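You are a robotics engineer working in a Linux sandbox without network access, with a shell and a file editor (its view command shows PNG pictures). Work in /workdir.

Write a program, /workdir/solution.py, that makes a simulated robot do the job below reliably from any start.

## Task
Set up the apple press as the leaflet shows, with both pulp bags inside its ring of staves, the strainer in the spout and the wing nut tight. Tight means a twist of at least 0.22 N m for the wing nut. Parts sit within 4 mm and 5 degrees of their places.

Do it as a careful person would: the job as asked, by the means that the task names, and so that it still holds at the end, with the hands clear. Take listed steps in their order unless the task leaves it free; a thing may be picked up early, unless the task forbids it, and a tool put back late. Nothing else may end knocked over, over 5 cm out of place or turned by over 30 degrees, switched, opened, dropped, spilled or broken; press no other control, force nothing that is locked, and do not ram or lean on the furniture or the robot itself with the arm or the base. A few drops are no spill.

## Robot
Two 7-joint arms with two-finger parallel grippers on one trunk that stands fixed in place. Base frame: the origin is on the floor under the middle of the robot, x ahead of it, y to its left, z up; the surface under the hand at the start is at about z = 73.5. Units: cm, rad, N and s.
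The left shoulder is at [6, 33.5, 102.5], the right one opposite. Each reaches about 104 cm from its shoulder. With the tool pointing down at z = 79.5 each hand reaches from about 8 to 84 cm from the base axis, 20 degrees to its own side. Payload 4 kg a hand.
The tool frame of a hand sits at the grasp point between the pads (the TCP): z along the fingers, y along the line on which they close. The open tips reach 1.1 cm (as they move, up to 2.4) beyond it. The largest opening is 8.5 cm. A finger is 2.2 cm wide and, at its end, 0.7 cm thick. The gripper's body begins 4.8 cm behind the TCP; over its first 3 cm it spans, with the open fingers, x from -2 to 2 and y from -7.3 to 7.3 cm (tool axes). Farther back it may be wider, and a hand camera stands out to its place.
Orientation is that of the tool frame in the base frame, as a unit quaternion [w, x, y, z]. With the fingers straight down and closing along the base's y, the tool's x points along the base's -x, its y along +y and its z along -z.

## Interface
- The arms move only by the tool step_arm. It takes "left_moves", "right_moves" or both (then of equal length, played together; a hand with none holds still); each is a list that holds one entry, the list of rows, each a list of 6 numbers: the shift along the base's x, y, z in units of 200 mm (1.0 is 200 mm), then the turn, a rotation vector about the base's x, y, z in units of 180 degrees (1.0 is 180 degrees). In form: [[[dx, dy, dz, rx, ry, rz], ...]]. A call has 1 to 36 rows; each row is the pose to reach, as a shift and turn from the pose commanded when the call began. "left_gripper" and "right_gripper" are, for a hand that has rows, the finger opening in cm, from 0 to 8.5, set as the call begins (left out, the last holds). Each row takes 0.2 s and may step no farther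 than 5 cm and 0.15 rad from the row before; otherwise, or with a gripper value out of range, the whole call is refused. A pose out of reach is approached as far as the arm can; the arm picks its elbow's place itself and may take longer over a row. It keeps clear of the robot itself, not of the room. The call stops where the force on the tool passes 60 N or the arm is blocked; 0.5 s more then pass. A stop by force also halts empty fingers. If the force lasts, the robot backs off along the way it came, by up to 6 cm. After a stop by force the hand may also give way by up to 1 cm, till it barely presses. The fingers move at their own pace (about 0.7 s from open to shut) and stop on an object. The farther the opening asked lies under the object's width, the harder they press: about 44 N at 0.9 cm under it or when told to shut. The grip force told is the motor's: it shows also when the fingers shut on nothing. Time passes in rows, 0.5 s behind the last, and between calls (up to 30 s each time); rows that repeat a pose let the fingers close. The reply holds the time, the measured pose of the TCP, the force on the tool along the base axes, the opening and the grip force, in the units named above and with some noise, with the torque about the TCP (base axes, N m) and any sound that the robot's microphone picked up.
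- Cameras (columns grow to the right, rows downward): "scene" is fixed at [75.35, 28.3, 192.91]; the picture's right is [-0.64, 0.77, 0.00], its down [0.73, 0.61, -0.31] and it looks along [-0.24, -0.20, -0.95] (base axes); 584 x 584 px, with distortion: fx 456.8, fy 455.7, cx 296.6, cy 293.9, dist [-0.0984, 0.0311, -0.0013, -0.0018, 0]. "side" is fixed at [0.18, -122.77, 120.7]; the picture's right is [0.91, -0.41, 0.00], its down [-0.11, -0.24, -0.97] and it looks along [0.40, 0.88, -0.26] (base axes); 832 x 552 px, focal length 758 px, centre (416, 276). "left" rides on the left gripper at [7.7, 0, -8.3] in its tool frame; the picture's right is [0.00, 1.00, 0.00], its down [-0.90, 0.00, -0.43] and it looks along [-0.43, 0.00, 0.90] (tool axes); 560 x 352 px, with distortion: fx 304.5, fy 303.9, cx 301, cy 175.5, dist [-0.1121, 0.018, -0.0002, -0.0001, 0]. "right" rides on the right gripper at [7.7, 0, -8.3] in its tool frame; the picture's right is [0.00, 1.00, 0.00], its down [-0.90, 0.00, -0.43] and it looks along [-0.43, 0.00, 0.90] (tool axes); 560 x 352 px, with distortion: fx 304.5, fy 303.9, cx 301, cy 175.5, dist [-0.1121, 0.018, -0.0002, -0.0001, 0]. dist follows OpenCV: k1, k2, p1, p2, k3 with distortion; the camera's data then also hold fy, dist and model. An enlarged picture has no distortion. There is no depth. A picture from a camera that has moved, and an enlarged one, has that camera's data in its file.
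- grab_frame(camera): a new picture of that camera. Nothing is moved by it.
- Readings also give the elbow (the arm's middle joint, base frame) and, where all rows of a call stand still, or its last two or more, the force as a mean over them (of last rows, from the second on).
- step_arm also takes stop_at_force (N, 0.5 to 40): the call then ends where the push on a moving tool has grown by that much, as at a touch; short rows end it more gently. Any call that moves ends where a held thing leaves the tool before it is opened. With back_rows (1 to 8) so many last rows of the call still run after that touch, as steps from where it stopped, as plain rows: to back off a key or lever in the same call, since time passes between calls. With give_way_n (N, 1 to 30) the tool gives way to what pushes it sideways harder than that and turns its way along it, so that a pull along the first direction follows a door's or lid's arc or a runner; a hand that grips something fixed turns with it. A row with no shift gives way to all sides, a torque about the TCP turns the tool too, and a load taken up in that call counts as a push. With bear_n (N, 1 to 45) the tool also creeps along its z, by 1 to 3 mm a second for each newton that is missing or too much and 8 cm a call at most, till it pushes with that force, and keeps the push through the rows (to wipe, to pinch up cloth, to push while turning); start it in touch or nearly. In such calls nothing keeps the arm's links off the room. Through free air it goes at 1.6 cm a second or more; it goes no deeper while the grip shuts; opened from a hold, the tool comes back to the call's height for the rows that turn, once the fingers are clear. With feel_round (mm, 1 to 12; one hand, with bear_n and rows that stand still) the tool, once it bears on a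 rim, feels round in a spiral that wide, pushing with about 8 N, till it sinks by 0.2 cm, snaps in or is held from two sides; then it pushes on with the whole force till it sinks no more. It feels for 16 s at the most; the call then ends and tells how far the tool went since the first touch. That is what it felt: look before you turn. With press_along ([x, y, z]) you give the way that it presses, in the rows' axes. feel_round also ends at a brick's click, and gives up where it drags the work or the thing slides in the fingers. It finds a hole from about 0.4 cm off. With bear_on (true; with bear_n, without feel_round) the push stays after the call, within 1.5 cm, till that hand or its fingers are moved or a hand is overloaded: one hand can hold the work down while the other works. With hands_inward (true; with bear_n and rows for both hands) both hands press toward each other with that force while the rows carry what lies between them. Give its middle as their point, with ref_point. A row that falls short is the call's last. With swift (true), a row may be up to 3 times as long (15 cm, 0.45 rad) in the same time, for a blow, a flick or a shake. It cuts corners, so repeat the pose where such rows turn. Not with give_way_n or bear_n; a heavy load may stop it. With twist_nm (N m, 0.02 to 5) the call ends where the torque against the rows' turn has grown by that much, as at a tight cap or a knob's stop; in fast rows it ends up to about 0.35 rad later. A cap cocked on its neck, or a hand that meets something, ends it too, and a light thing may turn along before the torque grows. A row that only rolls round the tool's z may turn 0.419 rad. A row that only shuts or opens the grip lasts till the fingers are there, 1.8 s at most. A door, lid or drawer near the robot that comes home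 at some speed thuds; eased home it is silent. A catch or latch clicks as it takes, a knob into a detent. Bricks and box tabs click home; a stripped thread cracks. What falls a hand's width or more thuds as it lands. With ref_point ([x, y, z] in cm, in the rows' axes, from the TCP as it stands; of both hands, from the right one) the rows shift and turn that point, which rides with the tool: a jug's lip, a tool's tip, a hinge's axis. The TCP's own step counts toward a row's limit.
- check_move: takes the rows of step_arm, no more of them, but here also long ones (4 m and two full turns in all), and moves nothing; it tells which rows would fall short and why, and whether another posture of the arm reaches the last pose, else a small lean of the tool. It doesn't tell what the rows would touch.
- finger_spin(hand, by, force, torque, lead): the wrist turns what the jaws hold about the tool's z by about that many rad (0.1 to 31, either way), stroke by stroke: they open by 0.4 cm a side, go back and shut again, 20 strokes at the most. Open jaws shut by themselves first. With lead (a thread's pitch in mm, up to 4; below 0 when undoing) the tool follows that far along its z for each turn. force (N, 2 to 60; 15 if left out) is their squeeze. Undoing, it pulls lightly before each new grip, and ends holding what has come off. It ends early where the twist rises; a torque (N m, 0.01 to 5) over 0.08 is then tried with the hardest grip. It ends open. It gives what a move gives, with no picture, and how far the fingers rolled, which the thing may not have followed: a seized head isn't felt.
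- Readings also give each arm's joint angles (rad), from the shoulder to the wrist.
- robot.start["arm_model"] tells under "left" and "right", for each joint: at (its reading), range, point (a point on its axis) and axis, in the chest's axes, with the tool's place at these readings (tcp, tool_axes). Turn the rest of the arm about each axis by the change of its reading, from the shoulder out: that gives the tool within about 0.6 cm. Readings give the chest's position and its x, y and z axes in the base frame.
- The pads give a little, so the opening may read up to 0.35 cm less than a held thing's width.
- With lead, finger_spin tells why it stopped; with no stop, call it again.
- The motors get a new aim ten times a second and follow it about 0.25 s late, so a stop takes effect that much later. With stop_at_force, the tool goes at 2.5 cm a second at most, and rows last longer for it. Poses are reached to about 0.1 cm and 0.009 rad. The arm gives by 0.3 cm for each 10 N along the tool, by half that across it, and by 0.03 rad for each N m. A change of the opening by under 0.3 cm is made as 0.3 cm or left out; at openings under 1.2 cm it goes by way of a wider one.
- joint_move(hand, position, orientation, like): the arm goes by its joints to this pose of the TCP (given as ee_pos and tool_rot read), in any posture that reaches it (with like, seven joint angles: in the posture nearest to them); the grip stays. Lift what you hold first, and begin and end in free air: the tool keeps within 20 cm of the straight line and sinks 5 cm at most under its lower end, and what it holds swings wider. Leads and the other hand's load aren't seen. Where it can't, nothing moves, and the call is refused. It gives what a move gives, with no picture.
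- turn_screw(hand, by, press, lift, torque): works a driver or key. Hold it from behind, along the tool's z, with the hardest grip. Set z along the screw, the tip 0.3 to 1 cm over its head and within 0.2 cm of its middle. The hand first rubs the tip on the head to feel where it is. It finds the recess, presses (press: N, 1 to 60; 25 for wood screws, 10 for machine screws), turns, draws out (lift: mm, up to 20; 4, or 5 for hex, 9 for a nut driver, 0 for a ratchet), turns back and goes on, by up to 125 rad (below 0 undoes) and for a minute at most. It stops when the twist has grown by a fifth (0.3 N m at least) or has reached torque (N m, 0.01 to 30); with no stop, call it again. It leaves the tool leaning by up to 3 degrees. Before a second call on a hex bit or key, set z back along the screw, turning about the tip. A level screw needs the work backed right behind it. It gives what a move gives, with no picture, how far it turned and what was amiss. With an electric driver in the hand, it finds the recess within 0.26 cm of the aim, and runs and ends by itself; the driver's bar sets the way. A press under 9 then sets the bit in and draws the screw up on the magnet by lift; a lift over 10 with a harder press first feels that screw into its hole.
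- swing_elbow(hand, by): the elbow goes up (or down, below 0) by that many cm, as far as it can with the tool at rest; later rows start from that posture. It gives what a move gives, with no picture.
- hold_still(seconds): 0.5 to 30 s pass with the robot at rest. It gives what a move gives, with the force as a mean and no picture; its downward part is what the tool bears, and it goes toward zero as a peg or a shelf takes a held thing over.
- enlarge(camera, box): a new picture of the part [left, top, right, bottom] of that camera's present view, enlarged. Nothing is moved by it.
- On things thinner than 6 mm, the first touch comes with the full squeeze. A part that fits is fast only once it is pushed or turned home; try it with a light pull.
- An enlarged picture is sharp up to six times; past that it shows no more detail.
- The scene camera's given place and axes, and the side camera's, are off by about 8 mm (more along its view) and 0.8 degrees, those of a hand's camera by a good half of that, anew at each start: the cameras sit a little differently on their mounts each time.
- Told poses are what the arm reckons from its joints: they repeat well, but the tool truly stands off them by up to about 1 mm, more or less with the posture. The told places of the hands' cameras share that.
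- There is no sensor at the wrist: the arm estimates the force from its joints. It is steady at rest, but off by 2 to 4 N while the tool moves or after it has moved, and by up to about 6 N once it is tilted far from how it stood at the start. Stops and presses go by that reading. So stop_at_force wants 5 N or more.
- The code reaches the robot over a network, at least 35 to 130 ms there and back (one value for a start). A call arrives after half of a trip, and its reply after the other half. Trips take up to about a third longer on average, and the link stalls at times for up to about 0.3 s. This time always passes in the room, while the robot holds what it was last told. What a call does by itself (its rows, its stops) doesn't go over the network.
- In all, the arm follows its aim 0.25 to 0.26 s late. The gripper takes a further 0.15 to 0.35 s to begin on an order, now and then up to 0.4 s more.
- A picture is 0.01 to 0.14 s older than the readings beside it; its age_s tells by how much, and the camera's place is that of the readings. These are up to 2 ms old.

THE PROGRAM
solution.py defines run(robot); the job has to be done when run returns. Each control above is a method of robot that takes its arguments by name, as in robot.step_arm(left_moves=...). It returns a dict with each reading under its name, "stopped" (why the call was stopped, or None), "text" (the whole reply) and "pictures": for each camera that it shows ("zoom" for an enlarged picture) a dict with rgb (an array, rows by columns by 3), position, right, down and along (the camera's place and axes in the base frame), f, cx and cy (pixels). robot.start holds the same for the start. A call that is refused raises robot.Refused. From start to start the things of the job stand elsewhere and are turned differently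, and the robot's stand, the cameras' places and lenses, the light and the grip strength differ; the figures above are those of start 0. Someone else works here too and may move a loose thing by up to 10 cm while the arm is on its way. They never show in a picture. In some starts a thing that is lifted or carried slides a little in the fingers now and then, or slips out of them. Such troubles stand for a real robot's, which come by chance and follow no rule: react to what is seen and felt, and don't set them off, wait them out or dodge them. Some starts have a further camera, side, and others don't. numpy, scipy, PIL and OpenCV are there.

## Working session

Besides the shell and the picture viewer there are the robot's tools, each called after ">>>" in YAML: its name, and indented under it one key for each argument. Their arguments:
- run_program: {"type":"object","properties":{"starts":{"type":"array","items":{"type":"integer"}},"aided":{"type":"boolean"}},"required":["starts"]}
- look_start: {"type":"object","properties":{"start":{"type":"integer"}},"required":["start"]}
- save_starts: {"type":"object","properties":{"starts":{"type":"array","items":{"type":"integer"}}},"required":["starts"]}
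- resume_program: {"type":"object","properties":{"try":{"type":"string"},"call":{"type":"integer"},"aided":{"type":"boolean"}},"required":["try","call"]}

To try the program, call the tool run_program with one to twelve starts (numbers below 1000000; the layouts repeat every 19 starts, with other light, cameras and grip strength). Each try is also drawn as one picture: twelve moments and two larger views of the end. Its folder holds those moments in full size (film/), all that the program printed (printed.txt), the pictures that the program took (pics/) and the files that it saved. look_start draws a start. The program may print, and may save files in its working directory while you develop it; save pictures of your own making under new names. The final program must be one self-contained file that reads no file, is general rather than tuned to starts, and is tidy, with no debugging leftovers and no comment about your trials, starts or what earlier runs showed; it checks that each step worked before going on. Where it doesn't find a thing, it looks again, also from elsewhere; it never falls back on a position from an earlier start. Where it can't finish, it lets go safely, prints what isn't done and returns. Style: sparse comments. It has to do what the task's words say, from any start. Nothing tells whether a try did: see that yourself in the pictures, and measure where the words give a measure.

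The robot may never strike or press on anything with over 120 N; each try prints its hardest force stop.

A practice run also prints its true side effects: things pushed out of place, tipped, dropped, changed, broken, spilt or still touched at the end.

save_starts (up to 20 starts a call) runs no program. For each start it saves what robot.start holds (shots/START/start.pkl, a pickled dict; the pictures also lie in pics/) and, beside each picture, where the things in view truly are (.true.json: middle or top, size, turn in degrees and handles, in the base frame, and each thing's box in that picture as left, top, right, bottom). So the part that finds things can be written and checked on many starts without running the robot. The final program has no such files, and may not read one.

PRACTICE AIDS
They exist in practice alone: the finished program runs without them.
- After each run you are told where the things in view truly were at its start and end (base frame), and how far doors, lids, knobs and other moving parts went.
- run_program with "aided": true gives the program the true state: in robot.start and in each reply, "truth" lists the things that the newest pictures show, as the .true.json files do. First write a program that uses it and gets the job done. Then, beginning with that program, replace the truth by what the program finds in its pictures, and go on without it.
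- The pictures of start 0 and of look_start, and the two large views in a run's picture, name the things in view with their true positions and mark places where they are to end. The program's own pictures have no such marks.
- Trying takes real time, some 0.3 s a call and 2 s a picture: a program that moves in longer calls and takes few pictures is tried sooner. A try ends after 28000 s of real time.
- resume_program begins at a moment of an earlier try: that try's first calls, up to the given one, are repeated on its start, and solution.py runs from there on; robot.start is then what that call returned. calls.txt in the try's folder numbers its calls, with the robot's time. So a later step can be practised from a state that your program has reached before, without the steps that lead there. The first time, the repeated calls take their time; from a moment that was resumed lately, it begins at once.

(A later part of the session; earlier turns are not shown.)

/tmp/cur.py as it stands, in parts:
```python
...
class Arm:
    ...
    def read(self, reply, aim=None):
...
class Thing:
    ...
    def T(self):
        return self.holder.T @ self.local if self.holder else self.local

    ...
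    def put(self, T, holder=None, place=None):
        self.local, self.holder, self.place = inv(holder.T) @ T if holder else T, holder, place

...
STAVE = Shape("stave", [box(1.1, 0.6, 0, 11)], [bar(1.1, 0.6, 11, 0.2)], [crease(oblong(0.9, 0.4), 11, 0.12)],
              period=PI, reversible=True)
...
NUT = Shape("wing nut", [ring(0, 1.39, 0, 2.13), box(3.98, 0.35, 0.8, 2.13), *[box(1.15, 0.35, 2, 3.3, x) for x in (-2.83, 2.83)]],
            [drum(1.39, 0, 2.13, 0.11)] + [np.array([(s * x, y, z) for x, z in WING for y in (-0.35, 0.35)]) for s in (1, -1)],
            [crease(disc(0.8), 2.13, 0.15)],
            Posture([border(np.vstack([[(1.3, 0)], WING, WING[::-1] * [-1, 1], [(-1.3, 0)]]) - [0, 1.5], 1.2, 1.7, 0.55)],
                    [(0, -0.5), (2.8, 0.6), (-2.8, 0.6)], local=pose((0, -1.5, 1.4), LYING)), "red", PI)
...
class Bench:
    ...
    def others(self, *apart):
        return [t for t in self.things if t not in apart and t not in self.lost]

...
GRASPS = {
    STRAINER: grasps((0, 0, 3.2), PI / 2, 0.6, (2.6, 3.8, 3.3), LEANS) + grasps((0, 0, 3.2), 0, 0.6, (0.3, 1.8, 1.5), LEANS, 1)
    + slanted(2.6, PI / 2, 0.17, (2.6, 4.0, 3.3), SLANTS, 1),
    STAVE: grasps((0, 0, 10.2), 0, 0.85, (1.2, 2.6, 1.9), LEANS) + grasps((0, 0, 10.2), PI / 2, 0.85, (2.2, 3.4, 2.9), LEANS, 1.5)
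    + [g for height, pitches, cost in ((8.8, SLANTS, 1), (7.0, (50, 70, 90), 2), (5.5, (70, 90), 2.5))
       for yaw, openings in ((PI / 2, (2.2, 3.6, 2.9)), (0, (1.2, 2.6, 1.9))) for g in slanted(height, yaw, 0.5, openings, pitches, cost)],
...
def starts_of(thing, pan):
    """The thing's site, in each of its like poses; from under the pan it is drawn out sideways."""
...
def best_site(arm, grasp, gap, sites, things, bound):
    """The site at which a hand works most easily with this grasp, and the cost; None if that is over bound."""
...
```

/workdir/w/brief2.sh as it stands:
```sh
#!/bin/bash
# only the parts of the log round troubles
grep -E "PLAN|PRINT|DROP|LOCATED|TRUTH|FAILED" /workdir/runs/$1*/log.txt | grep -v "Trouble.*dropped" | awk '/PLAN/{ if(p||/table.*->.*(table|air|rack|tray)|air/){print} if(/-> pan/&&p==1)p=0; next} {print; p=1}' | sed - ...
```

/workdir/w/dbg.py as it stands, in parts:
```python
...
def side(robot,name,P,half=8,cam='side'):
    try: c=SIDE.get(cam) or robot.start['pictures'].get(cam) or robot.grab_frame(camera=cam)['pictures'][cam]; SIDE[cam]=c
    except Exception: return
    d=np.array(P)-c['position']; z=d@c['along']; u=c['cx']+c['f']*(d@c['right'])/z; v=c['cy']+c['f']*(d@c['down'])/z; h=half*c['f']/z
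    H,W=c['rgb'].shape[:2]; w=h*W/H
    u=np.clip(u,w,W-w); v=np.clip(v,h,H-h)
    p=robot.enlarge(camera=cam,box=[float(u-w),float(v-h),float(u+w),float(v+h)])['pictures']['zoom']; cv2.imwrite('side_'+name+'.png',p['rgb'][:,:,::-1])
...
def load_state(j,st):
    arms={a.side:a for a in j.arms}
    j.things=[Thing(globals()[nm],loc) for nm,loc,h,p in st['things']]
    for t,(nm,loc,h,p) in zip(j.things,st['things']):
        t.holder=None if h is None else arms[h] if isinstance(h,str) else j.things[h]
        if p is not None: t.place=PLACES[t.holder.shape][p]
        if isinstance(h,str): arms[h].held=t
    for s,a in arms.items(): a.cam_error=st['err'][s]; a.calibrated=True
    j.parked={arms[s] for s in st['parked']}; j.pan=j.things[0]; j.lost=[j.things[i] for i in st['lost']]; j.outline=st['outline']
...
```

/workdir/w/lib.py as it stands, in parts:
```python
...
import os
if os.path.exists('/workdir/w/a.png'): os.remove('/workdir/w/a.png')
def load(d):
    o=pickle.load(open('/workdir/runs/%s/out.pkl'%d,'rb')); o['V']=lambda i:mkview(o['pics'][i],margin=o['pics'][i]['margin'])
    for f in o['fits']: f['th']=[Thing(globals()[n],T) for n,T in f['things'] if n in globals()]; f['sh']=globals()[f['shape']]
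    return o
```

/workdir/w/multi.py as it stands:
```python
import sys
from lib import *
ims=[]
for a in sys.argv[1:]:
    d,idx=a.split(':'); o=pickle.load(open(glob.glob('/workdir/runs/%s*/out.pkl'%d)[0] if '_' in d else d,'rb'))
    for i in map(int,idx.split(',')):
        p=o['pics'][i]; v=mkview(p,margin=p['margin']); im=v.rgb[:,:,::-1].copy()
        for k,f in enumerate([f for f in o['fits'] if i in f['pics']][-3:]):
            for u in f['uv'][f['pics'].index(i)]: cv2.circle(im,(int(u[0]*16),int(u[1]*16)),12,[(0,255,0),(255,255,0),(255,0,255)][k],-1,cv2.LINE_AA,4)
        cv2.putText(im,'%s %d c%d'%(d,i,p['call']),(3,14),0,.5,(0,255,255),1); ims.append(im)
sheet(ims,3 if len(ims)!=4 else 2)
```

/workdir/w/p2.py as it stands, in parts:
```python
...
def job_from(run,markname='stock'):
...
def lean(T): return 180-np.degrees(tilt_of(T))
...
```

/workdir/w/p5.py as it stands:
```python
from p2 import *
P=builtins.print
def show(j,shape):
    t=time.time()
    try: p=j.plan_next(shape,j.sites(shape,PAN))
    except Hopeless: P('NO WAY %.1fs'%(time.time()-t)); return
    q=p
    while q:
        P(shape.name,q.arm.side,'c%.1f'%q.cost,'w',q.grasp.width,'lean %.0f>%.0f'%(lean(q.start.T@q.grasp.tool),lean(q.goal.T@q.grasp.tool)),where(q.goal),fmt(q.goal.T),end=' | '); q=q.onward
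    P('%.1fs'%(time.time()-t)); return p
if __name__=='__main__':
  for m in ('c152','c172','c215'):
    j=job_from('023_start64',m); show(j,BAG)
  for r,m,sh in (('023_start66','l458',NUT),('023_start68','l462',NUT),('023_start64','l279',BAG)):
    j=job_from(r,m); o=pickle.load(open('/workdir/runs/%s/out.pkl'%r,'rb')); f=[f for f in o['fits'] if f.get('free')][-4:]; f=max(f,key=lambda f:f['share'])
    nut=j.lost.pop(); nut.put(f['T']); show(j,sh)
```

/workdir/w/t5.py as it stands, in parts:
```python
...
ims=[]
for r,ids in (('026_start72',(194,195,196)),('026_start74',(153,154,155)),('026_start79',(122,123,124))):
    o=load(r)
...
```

View /workdir/w/a.png

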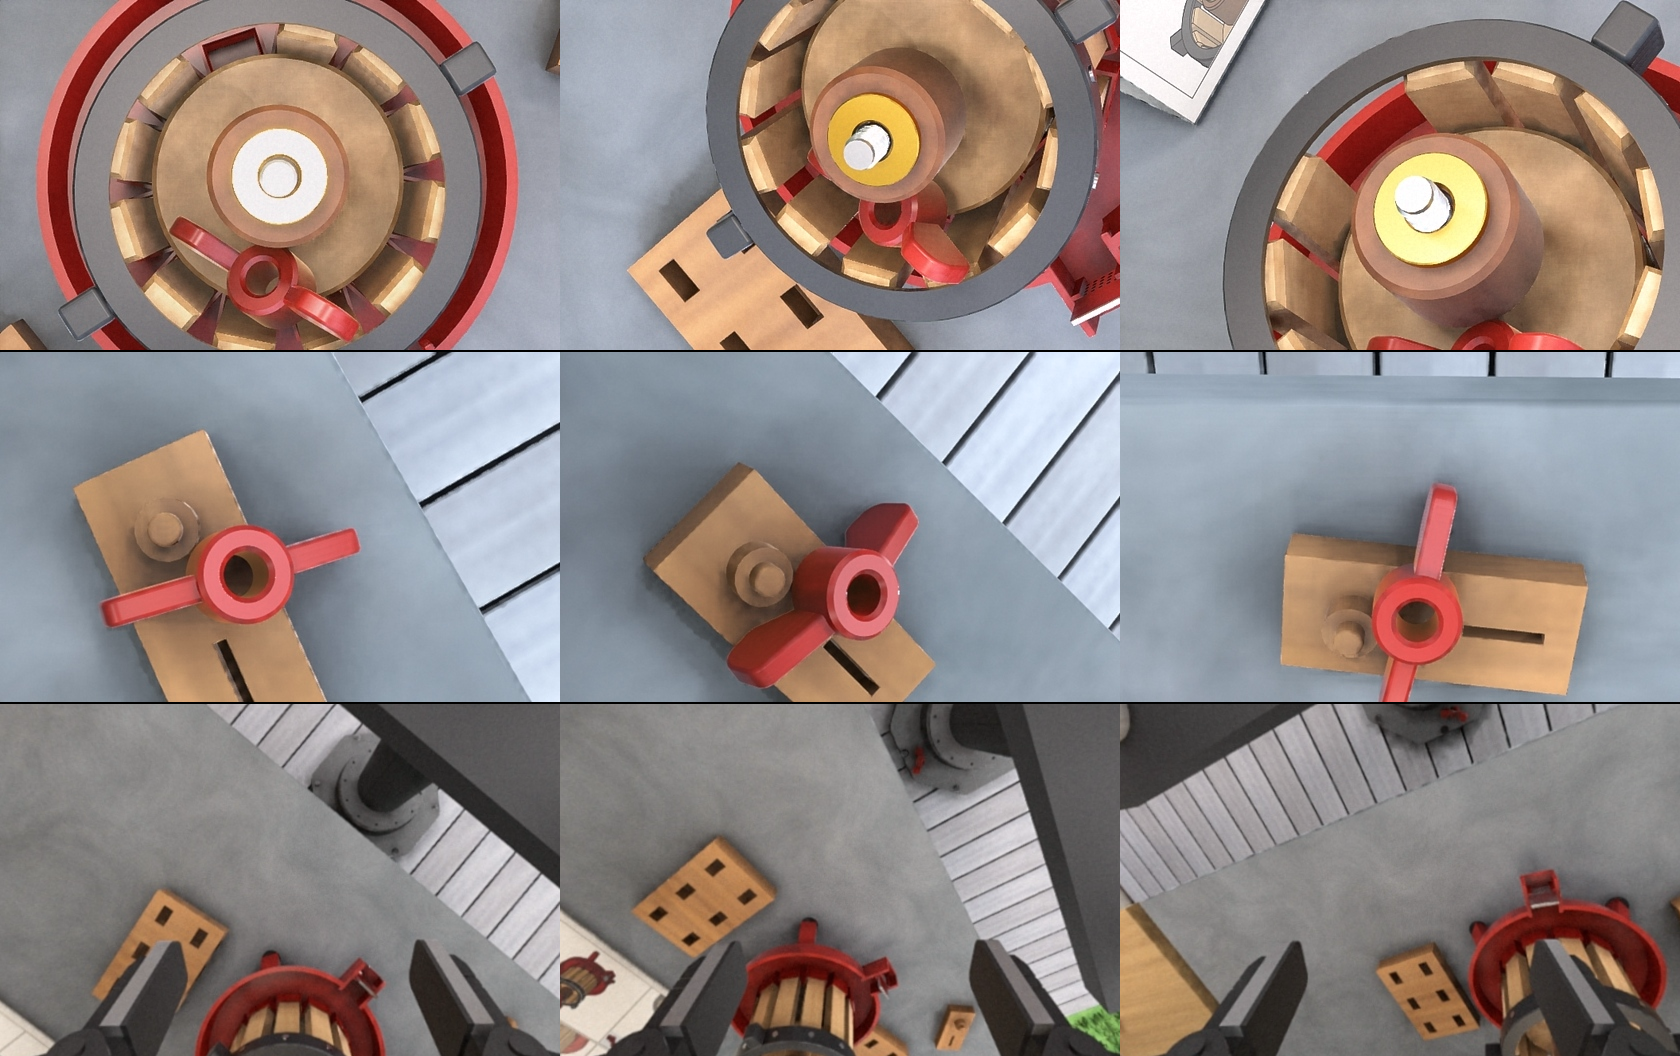

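```bash
cd /workdir/w; cat > t6.py <<'E'
from p5 import *
exec(open('lib.py').read().split("if os.path")[1].split('\n',1)[1]) if 0 else 0
def case(r,m,sh):
    o=pickle.load(open('/workdir/runs/%s/out.pkl'%r,'rb')); n,st=o['extra']['marks'][m]
    j=job_from(r,m); f=[f for f in o['fits'] if f.get('free')][-4:]; f=max(f,key=lambda f:f['share'])
    t=j.lost.pop(); t.put(f['T']); return j,t
def picks(j,b):
  things=j.others(b); starts=starts_of(b,j.pan)
  for a in j.arms:
   for i,g in enumerate(GRASPS[b.shape]):
    c,s=best_site(a,g,g.before,starts,things,99)
    if s: P(a.side[0],i,g.width,'%.1f l%.0f'%(c,lean(s.T@g.tool)),end=' | ')
  P()
if __name__=='__main__':
  globals()['JUNK26']=STAVE; STAVE
  for r,m in (('026_start72','l1057'),('026_start74','l549')):
    j,t=case(r,m,NUT); picks(j,t); show(j,NUT)
E
sed -i 's/j.things=\[Thing(globals()\[nm\],loc)/j.things=[Thing(globals().get(nm,STAVE),loc)/' dbg.py; python t6.py
```

```text
NO WAY 0.7s
l 28 0.7 2.2 l16 | l 43 0.7 0.2 l6 | r 28 0.7 2.4 l16 | 
NO WAY 0.8s
```

```bash
cd /workdir/w; grep -E "DROP|LOCATED hoop|free hoop|PRINT" ../runs/026_start70/log.txt | sed -n 3,22p | cut -c1-140
```

```text
[373] DROP hoop swing (64.57 -18.10 101.69 y-155.6 t18.1)
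[373] PRINT Trouble: the hoop dropped swing
[382] free hoop [84, 85, 86, 87] 0.87 [ 65.29 -37.83  74.5 ] tilt 0
[382] free hoop [84, 85, 86, 87] 0.16 [75.77  0.47 74.5 ] tilt 0
[382] free hoop [84, 85, 86, 87] 0.17 [ 77.86 -39.82  74.5 ] tilt 0
[382] free hoop [84, 85, 86, 87] 0.87 [ 65.05 -36.99  74.5 ] tilt 0
[382] free hoop [84, 85, 86, 87] 0.87 [ 65.05 -36.99  74.5 ] tilt 0
[382] free hoop [84, 85, 86, 87] 0.18 [ 76.12 -13.43  81.93] tilt 127
[382] free hoop [84, 85, 86, 87] 0.87 [ 65.05 -36.99  74.5 ] tilt 0
[382] free hoop [84, 85, 86, 87] 0.70 [ 64.87 -36.12  75.96] tilt 9
[382] free hoop [84, 85, 86, 87] 0.15 [77.42 -7.5  82.15] tilt 90
[393] free hoop [88, 89, 90, 91] 0.83 [ 65.5  -38.06  74.5 ] tilt 0
[393] free hoop [88, 89, 90, 91] 0.83 [ 65.54 -37.82  74.5 ] tilt 0
[393] free hoop [88, 89, 90, 91] 0.82 [ 65.6  -37.84  74.5 ] tilt 0
[393] free hoop [88, 89, 90, 91] 0.83 [ 65.48 -38.04  74.5 ] tilt 0
[393] LOCATED hoop (65.50 -38.06 73.50 y16.6 t0.0) [ 65.5  -38.06  74.5 ] table
[439] PRINT Trouble: the pan does not take the hoop
[504] PRINT Trouble: the pan does not take the hoop
[532] PRINT Trouble: the hoop was missed
[543] free hoop [121, 122, 123, 124] 0.97 [ 65.66 -38.09  74.5 ] tilt 0
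```

```bash
cd /workdir/w; python multi.py 026_start70:88,89,90,121,122,93; sed -n '/^\[393\] PLAN/,/^\[439\] PRINT/p' ../runs/026_start70/log.txt | grep -E "PLAN|HOLD|LOWERED" | cut -c1-180
```

```text
[393] PLAN hoop right cost 2.4 w 1.4 g 11 table (56.96 -40.60 76.29 y-163.4 t10.0) pull [0. 0.] -> pan (65.16 4.76 90.69 y-92.3 t10.0) slack 0
[404] HOLD hoop pic 93 [0.1  0.53] (dz-0.05 x-0.00 p-0.0 y-0.0) SLID(dz0.25 x0.11 p19.5 y0.0)
[407] LOWERED hoop short 1.67 offset [0. 0. 0.]
[409] HOLD hoop pic 94 [0.1  0.53] (dz-0.04 x-0.00 p0.4 y0.0) SLID(dz0.25 x0.11 p19.5 y0.0)
[412] LOWERED hoop short 1.64 offset [0. 0. 0.]
[414] HOLD hoop pic 95 [0.1  0.53] (dz-0.04 x0.00 p0.3 y0.0) SLID(dz0.24 x0.10 p19.1 y0.0)
[419] LOWERED hoop short 1.66 offset [0. 0. 0.]
[421] HOLD hoop pic 96 [0.1  0.44] (dz-0.04 x0.01 p0.4 y0.0) SLID(dz0.26 x0.11 p19.9 y0.0)
[425] LOWERED hoop short 1.64 offset [0. 0. 0.]
[427] HOLD hoop pic 97 [0.1  0.35] (dz-0.04 x-0.01 p-0.0 y-0.0) SLID(dz0.25 x0.11 p19.4 y0.1)
[432] LOWERED hoop short 1.68 offset [0. 0. 0.]
[434] HOLD hoop pic 98 [0.1  0.23] (dz-0.04 x0.00 p0.6 y0.0) SLID(dz0.25 x0.11 p19.6 y0.1)
[438] LOWERED hoop short 1.65 offset [0. 0. 0.]
```

View /workdir/w/a.png

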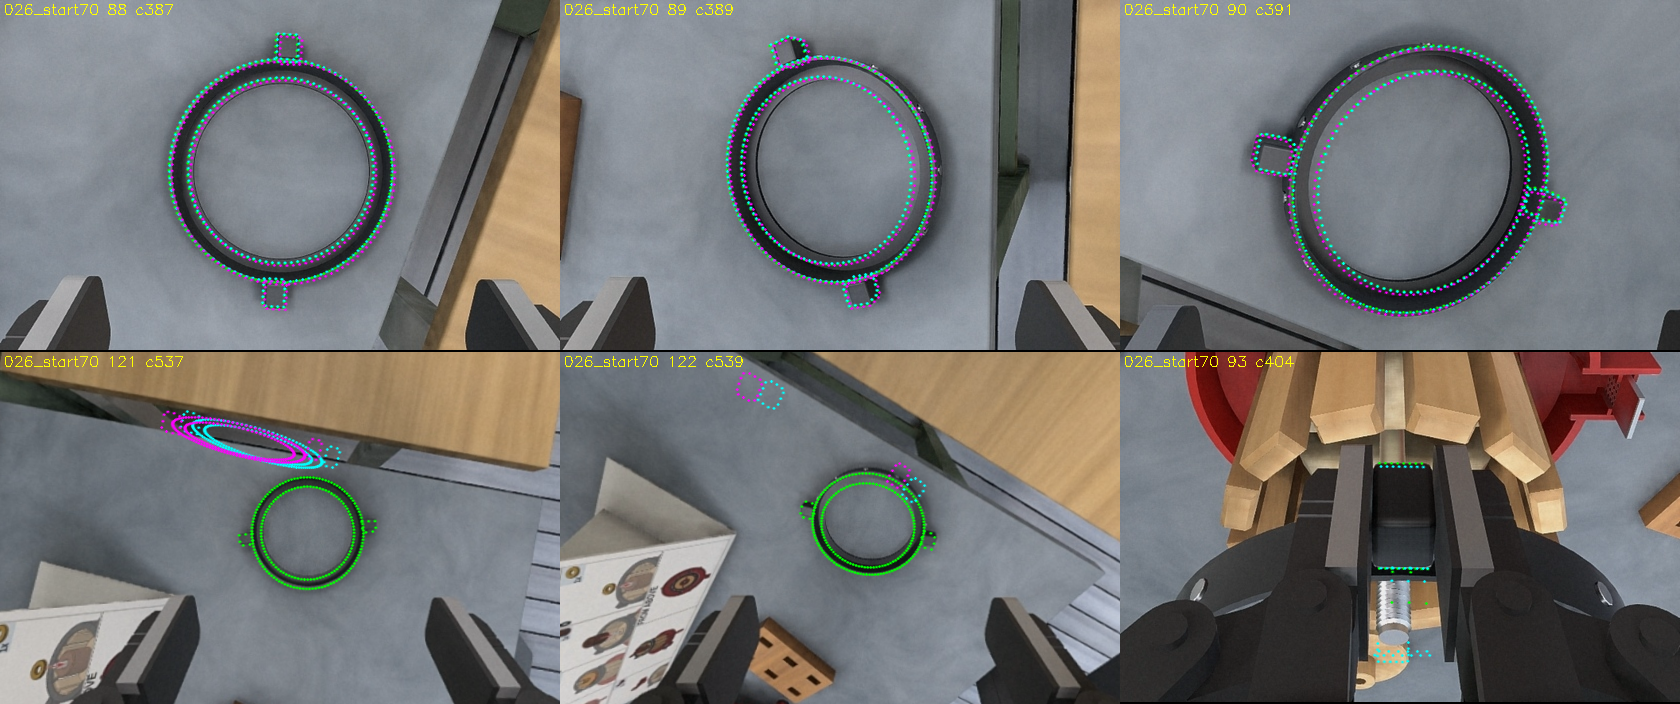

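```bash
cd /workdir/w; w/brief2.sh 026_start71 2>/dev/null; ./brief2.sh 026_start71 1200 | head -4; grep -nE "free stave" ../runs/026_start71/log.txt | cut -c1-100 | awk '{print $1,$4,$5,$6,$7,$8,$9,$10,$11,$12,$13,$14,$15}' | head -24
```

```text
[110] DROP bag swing 48.6 31.0 93.9  | [127] LOCATED bag t61.2 [47.0 33.1 84.9 ] table err 0.1 | [127] bag right c8.8 w 6.0 g 99 table 35 -> air 90 | [141] bag left c2.2 w 3.9 g 5 air 20 -> pan 20 | [307] !stave has been moved | [564] LOCATED stave t0.0 [49.3 30.2 79.  ] table err 0.6 | [564] stave left c0.8 w 1.2 g 1 table 10 -> pan 10 | [591] !stave has been moved | [805] LOCATED stave t90.0 [48.0 -9.8 74.6 ] table err 19.6 | [805] stave left c0.5 w 1.2 g 1 rack 10 -> pan 10 | [839] PRINT HOPELESS there is no way to bring the stave to its place | [839] hoop left c0.5 w 1.4 g 0 table 0 -> pan 0
[849] DROP hoop up 51.1 -24.8 83.5  | [866] LOCATED hoop t0.0 [ 51.0 -24.6  74.5 ] table | [866] TRUTH hoop None  | [866] hoop right c0.7 w 1.4 g 0 table 0 -> pan 0
[914] DROP block swing 36.3 -2.0 98.3  | [931] LOCATED block t0.0 [34.4  -0.3 75.3 ] table | [931] TRUTH block None  | [931] block left c0.2 w 4.8 g 1 table 10 -> pan 10
457:[318] [74, 75, 76, 77] 0.56 [34.32 31.63 74.6 ] tilt 90 
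458:[318] [74, 75, 76, 77] 0.50 [34.27 31.72 75.85] tilt 89  
459:[318] [74, 75, 76, 77] 0.30 [34.31 31.56 74.1 ] tilt 90 
460:[318] [74, 75, 76, 77] 0.47 [35.13 31.6 74.6 ] tilt 90 
461:[318] [74, 75, 76, 77] 0.17 [35.99 31.58 76.46] tilt 85  
462:[318] [74, 75, 76, 77] 0.24 [36.05 31.86 76.21] tilt 85  
467:[326] [78, 79, 80, 81] 0.42 [34.05 31.48 74.25] tilt 90  
468:[326] [78, 79, 80, 81] 0.42 [33.95 32.49 75.52] tilt 81  
469:[326] [78, 79, 80, 81] 0.32 [31.55 31.57 74.8 ] tilt 88 
470:[326] [78, 79, 80, 81] 0.30 [31.55 32.66 75.97] tilt 90  
475:[334] [82, 83, 84, 85] 0.35 [45.44 15.26 84.13] tilt 1  
476:[334] [82, 83, 84, 85] 0.22 [48.97 13.46 86.06] tilt 2  
477:[334] [82, 83, 84, 85] 0.33 [47.66 13.63 86.29] tilt 11  
478:[334] [82, 83, 84, 85] 0.21 [47.81 14.23 79. ] tilt 0 
483:[342] [86, 87, 88, 89] 0.16 [54.62 31.3 79. ] tilt 0 
484:[342] [86, 87, 88, 89] 0.35 [49.45 30.35 80.97] tilt 5  
485:[342] [86, 87, 88, 89] 0.49 [49.39 30.23 81.11] tilt 6  
486:[342] [86, 87, 88, 89] 0.03 [57.6 33.05 74.6 ] tilt 90 
500:[350] [90, 91, 92, 93] 0.28 [41.75 18. 81.2 ] tilt 78 
501:[350] [90, 91, 92, 93] 0.76 [47.16 28.87 74.6 ] tilt 90 
502:[350] [90, 91, 92, 93] 0.28 [43.92 19.81 74.6 ] tilt 90 
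503:[350] [90, 91, 92, 93] 0.22 [43.73 20.33 79.42] tilt 85  
504:[350] [90, 91, 92, 93] 0.14 [47.12 23.44 80.67] tilt 75  
505:[350] [90, 91, 92, 93] 0.09 [48.19 22.16 81.4 ] tilt 70 
```

```bash
cd /workdir/w; sed -n '/^\[29[0-9]\] PLAN/,/^\[307\] LOCATE/p' ../runs/026_start71/log.txt | grep -E "PLAN|fit" | cut -c1-170; sed -n '/^\[307\] LOCATE/,/^\[318\]/p' ../runs/026_start71/log.txt | grep -E "fit" | cut -c1-150|head; python multi.py 026_start71:72,73,74,75,76,86
```

```text
[310] fit rack pics [73] (49.22 33.44 73.50 y3.3 t0.0) moved [-0.03 -0.04  0.  ] [ 0.    0.   -0.18] sup 0.82
[310] fit stave pics [73] (44.07 30.56 74.10 y3.0 t0.0) moved [0.09 0.03 0.  ] [ 0.    0.   -0.36] sup 0.88
[310] fit stave pics [73] (43.63 35.68 74.10 y3.0 t0.0) moved [-0.05 -0.04  0.  ] [ 0.    0.   -0.31] sup 0.21
[310] fit stave pics [73] (49.35 30.80 74.10 y-176.7 t0.0) moved [-0.03 -0.04  0.  ] [ 0.    0.   -0.04] sup 0.66
[310] fit stave pics [73] (48.93 36.04 74.10 y3.7 t0.0) moved [-0.15  0.    0.  ] [0.   0.   0.34] sup 0.52
[310] fit stave pics [73] (54.59 36.39 74.10 y-177.6 t0.0) moved [0.13 0.04 0.  ] [ 0.    0.   -0.89] sup 0.10
[310] fit stave pics [73] (54.63 31.13 74.10 y-177.8 t0.0) moved [-0.14 -0.02  0.  ] [ 0.    0.   -1.07] sup 0.16
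[310] fit stave pics [73] (48.93 36.04 74.10 y3.7 t0.0) moved [-0.15  0.    0.  ] [0.   0.   0.34] sup 0.52
[310] fit stave pics [73] (49.35 30.80 74.10 y-176.7 t0.0) moved [-0.03 -0.04  0.  ] [ 0.    0.   -0.04] sup 0.66
[318] fit stave pics [74, 75, 76, 77] (44.96 12.14 78.50 y-90.1 t0.0) moved [ 0.12 -0.01  0.  ] [ 0.    0.   -7.66] sup 0.03
```

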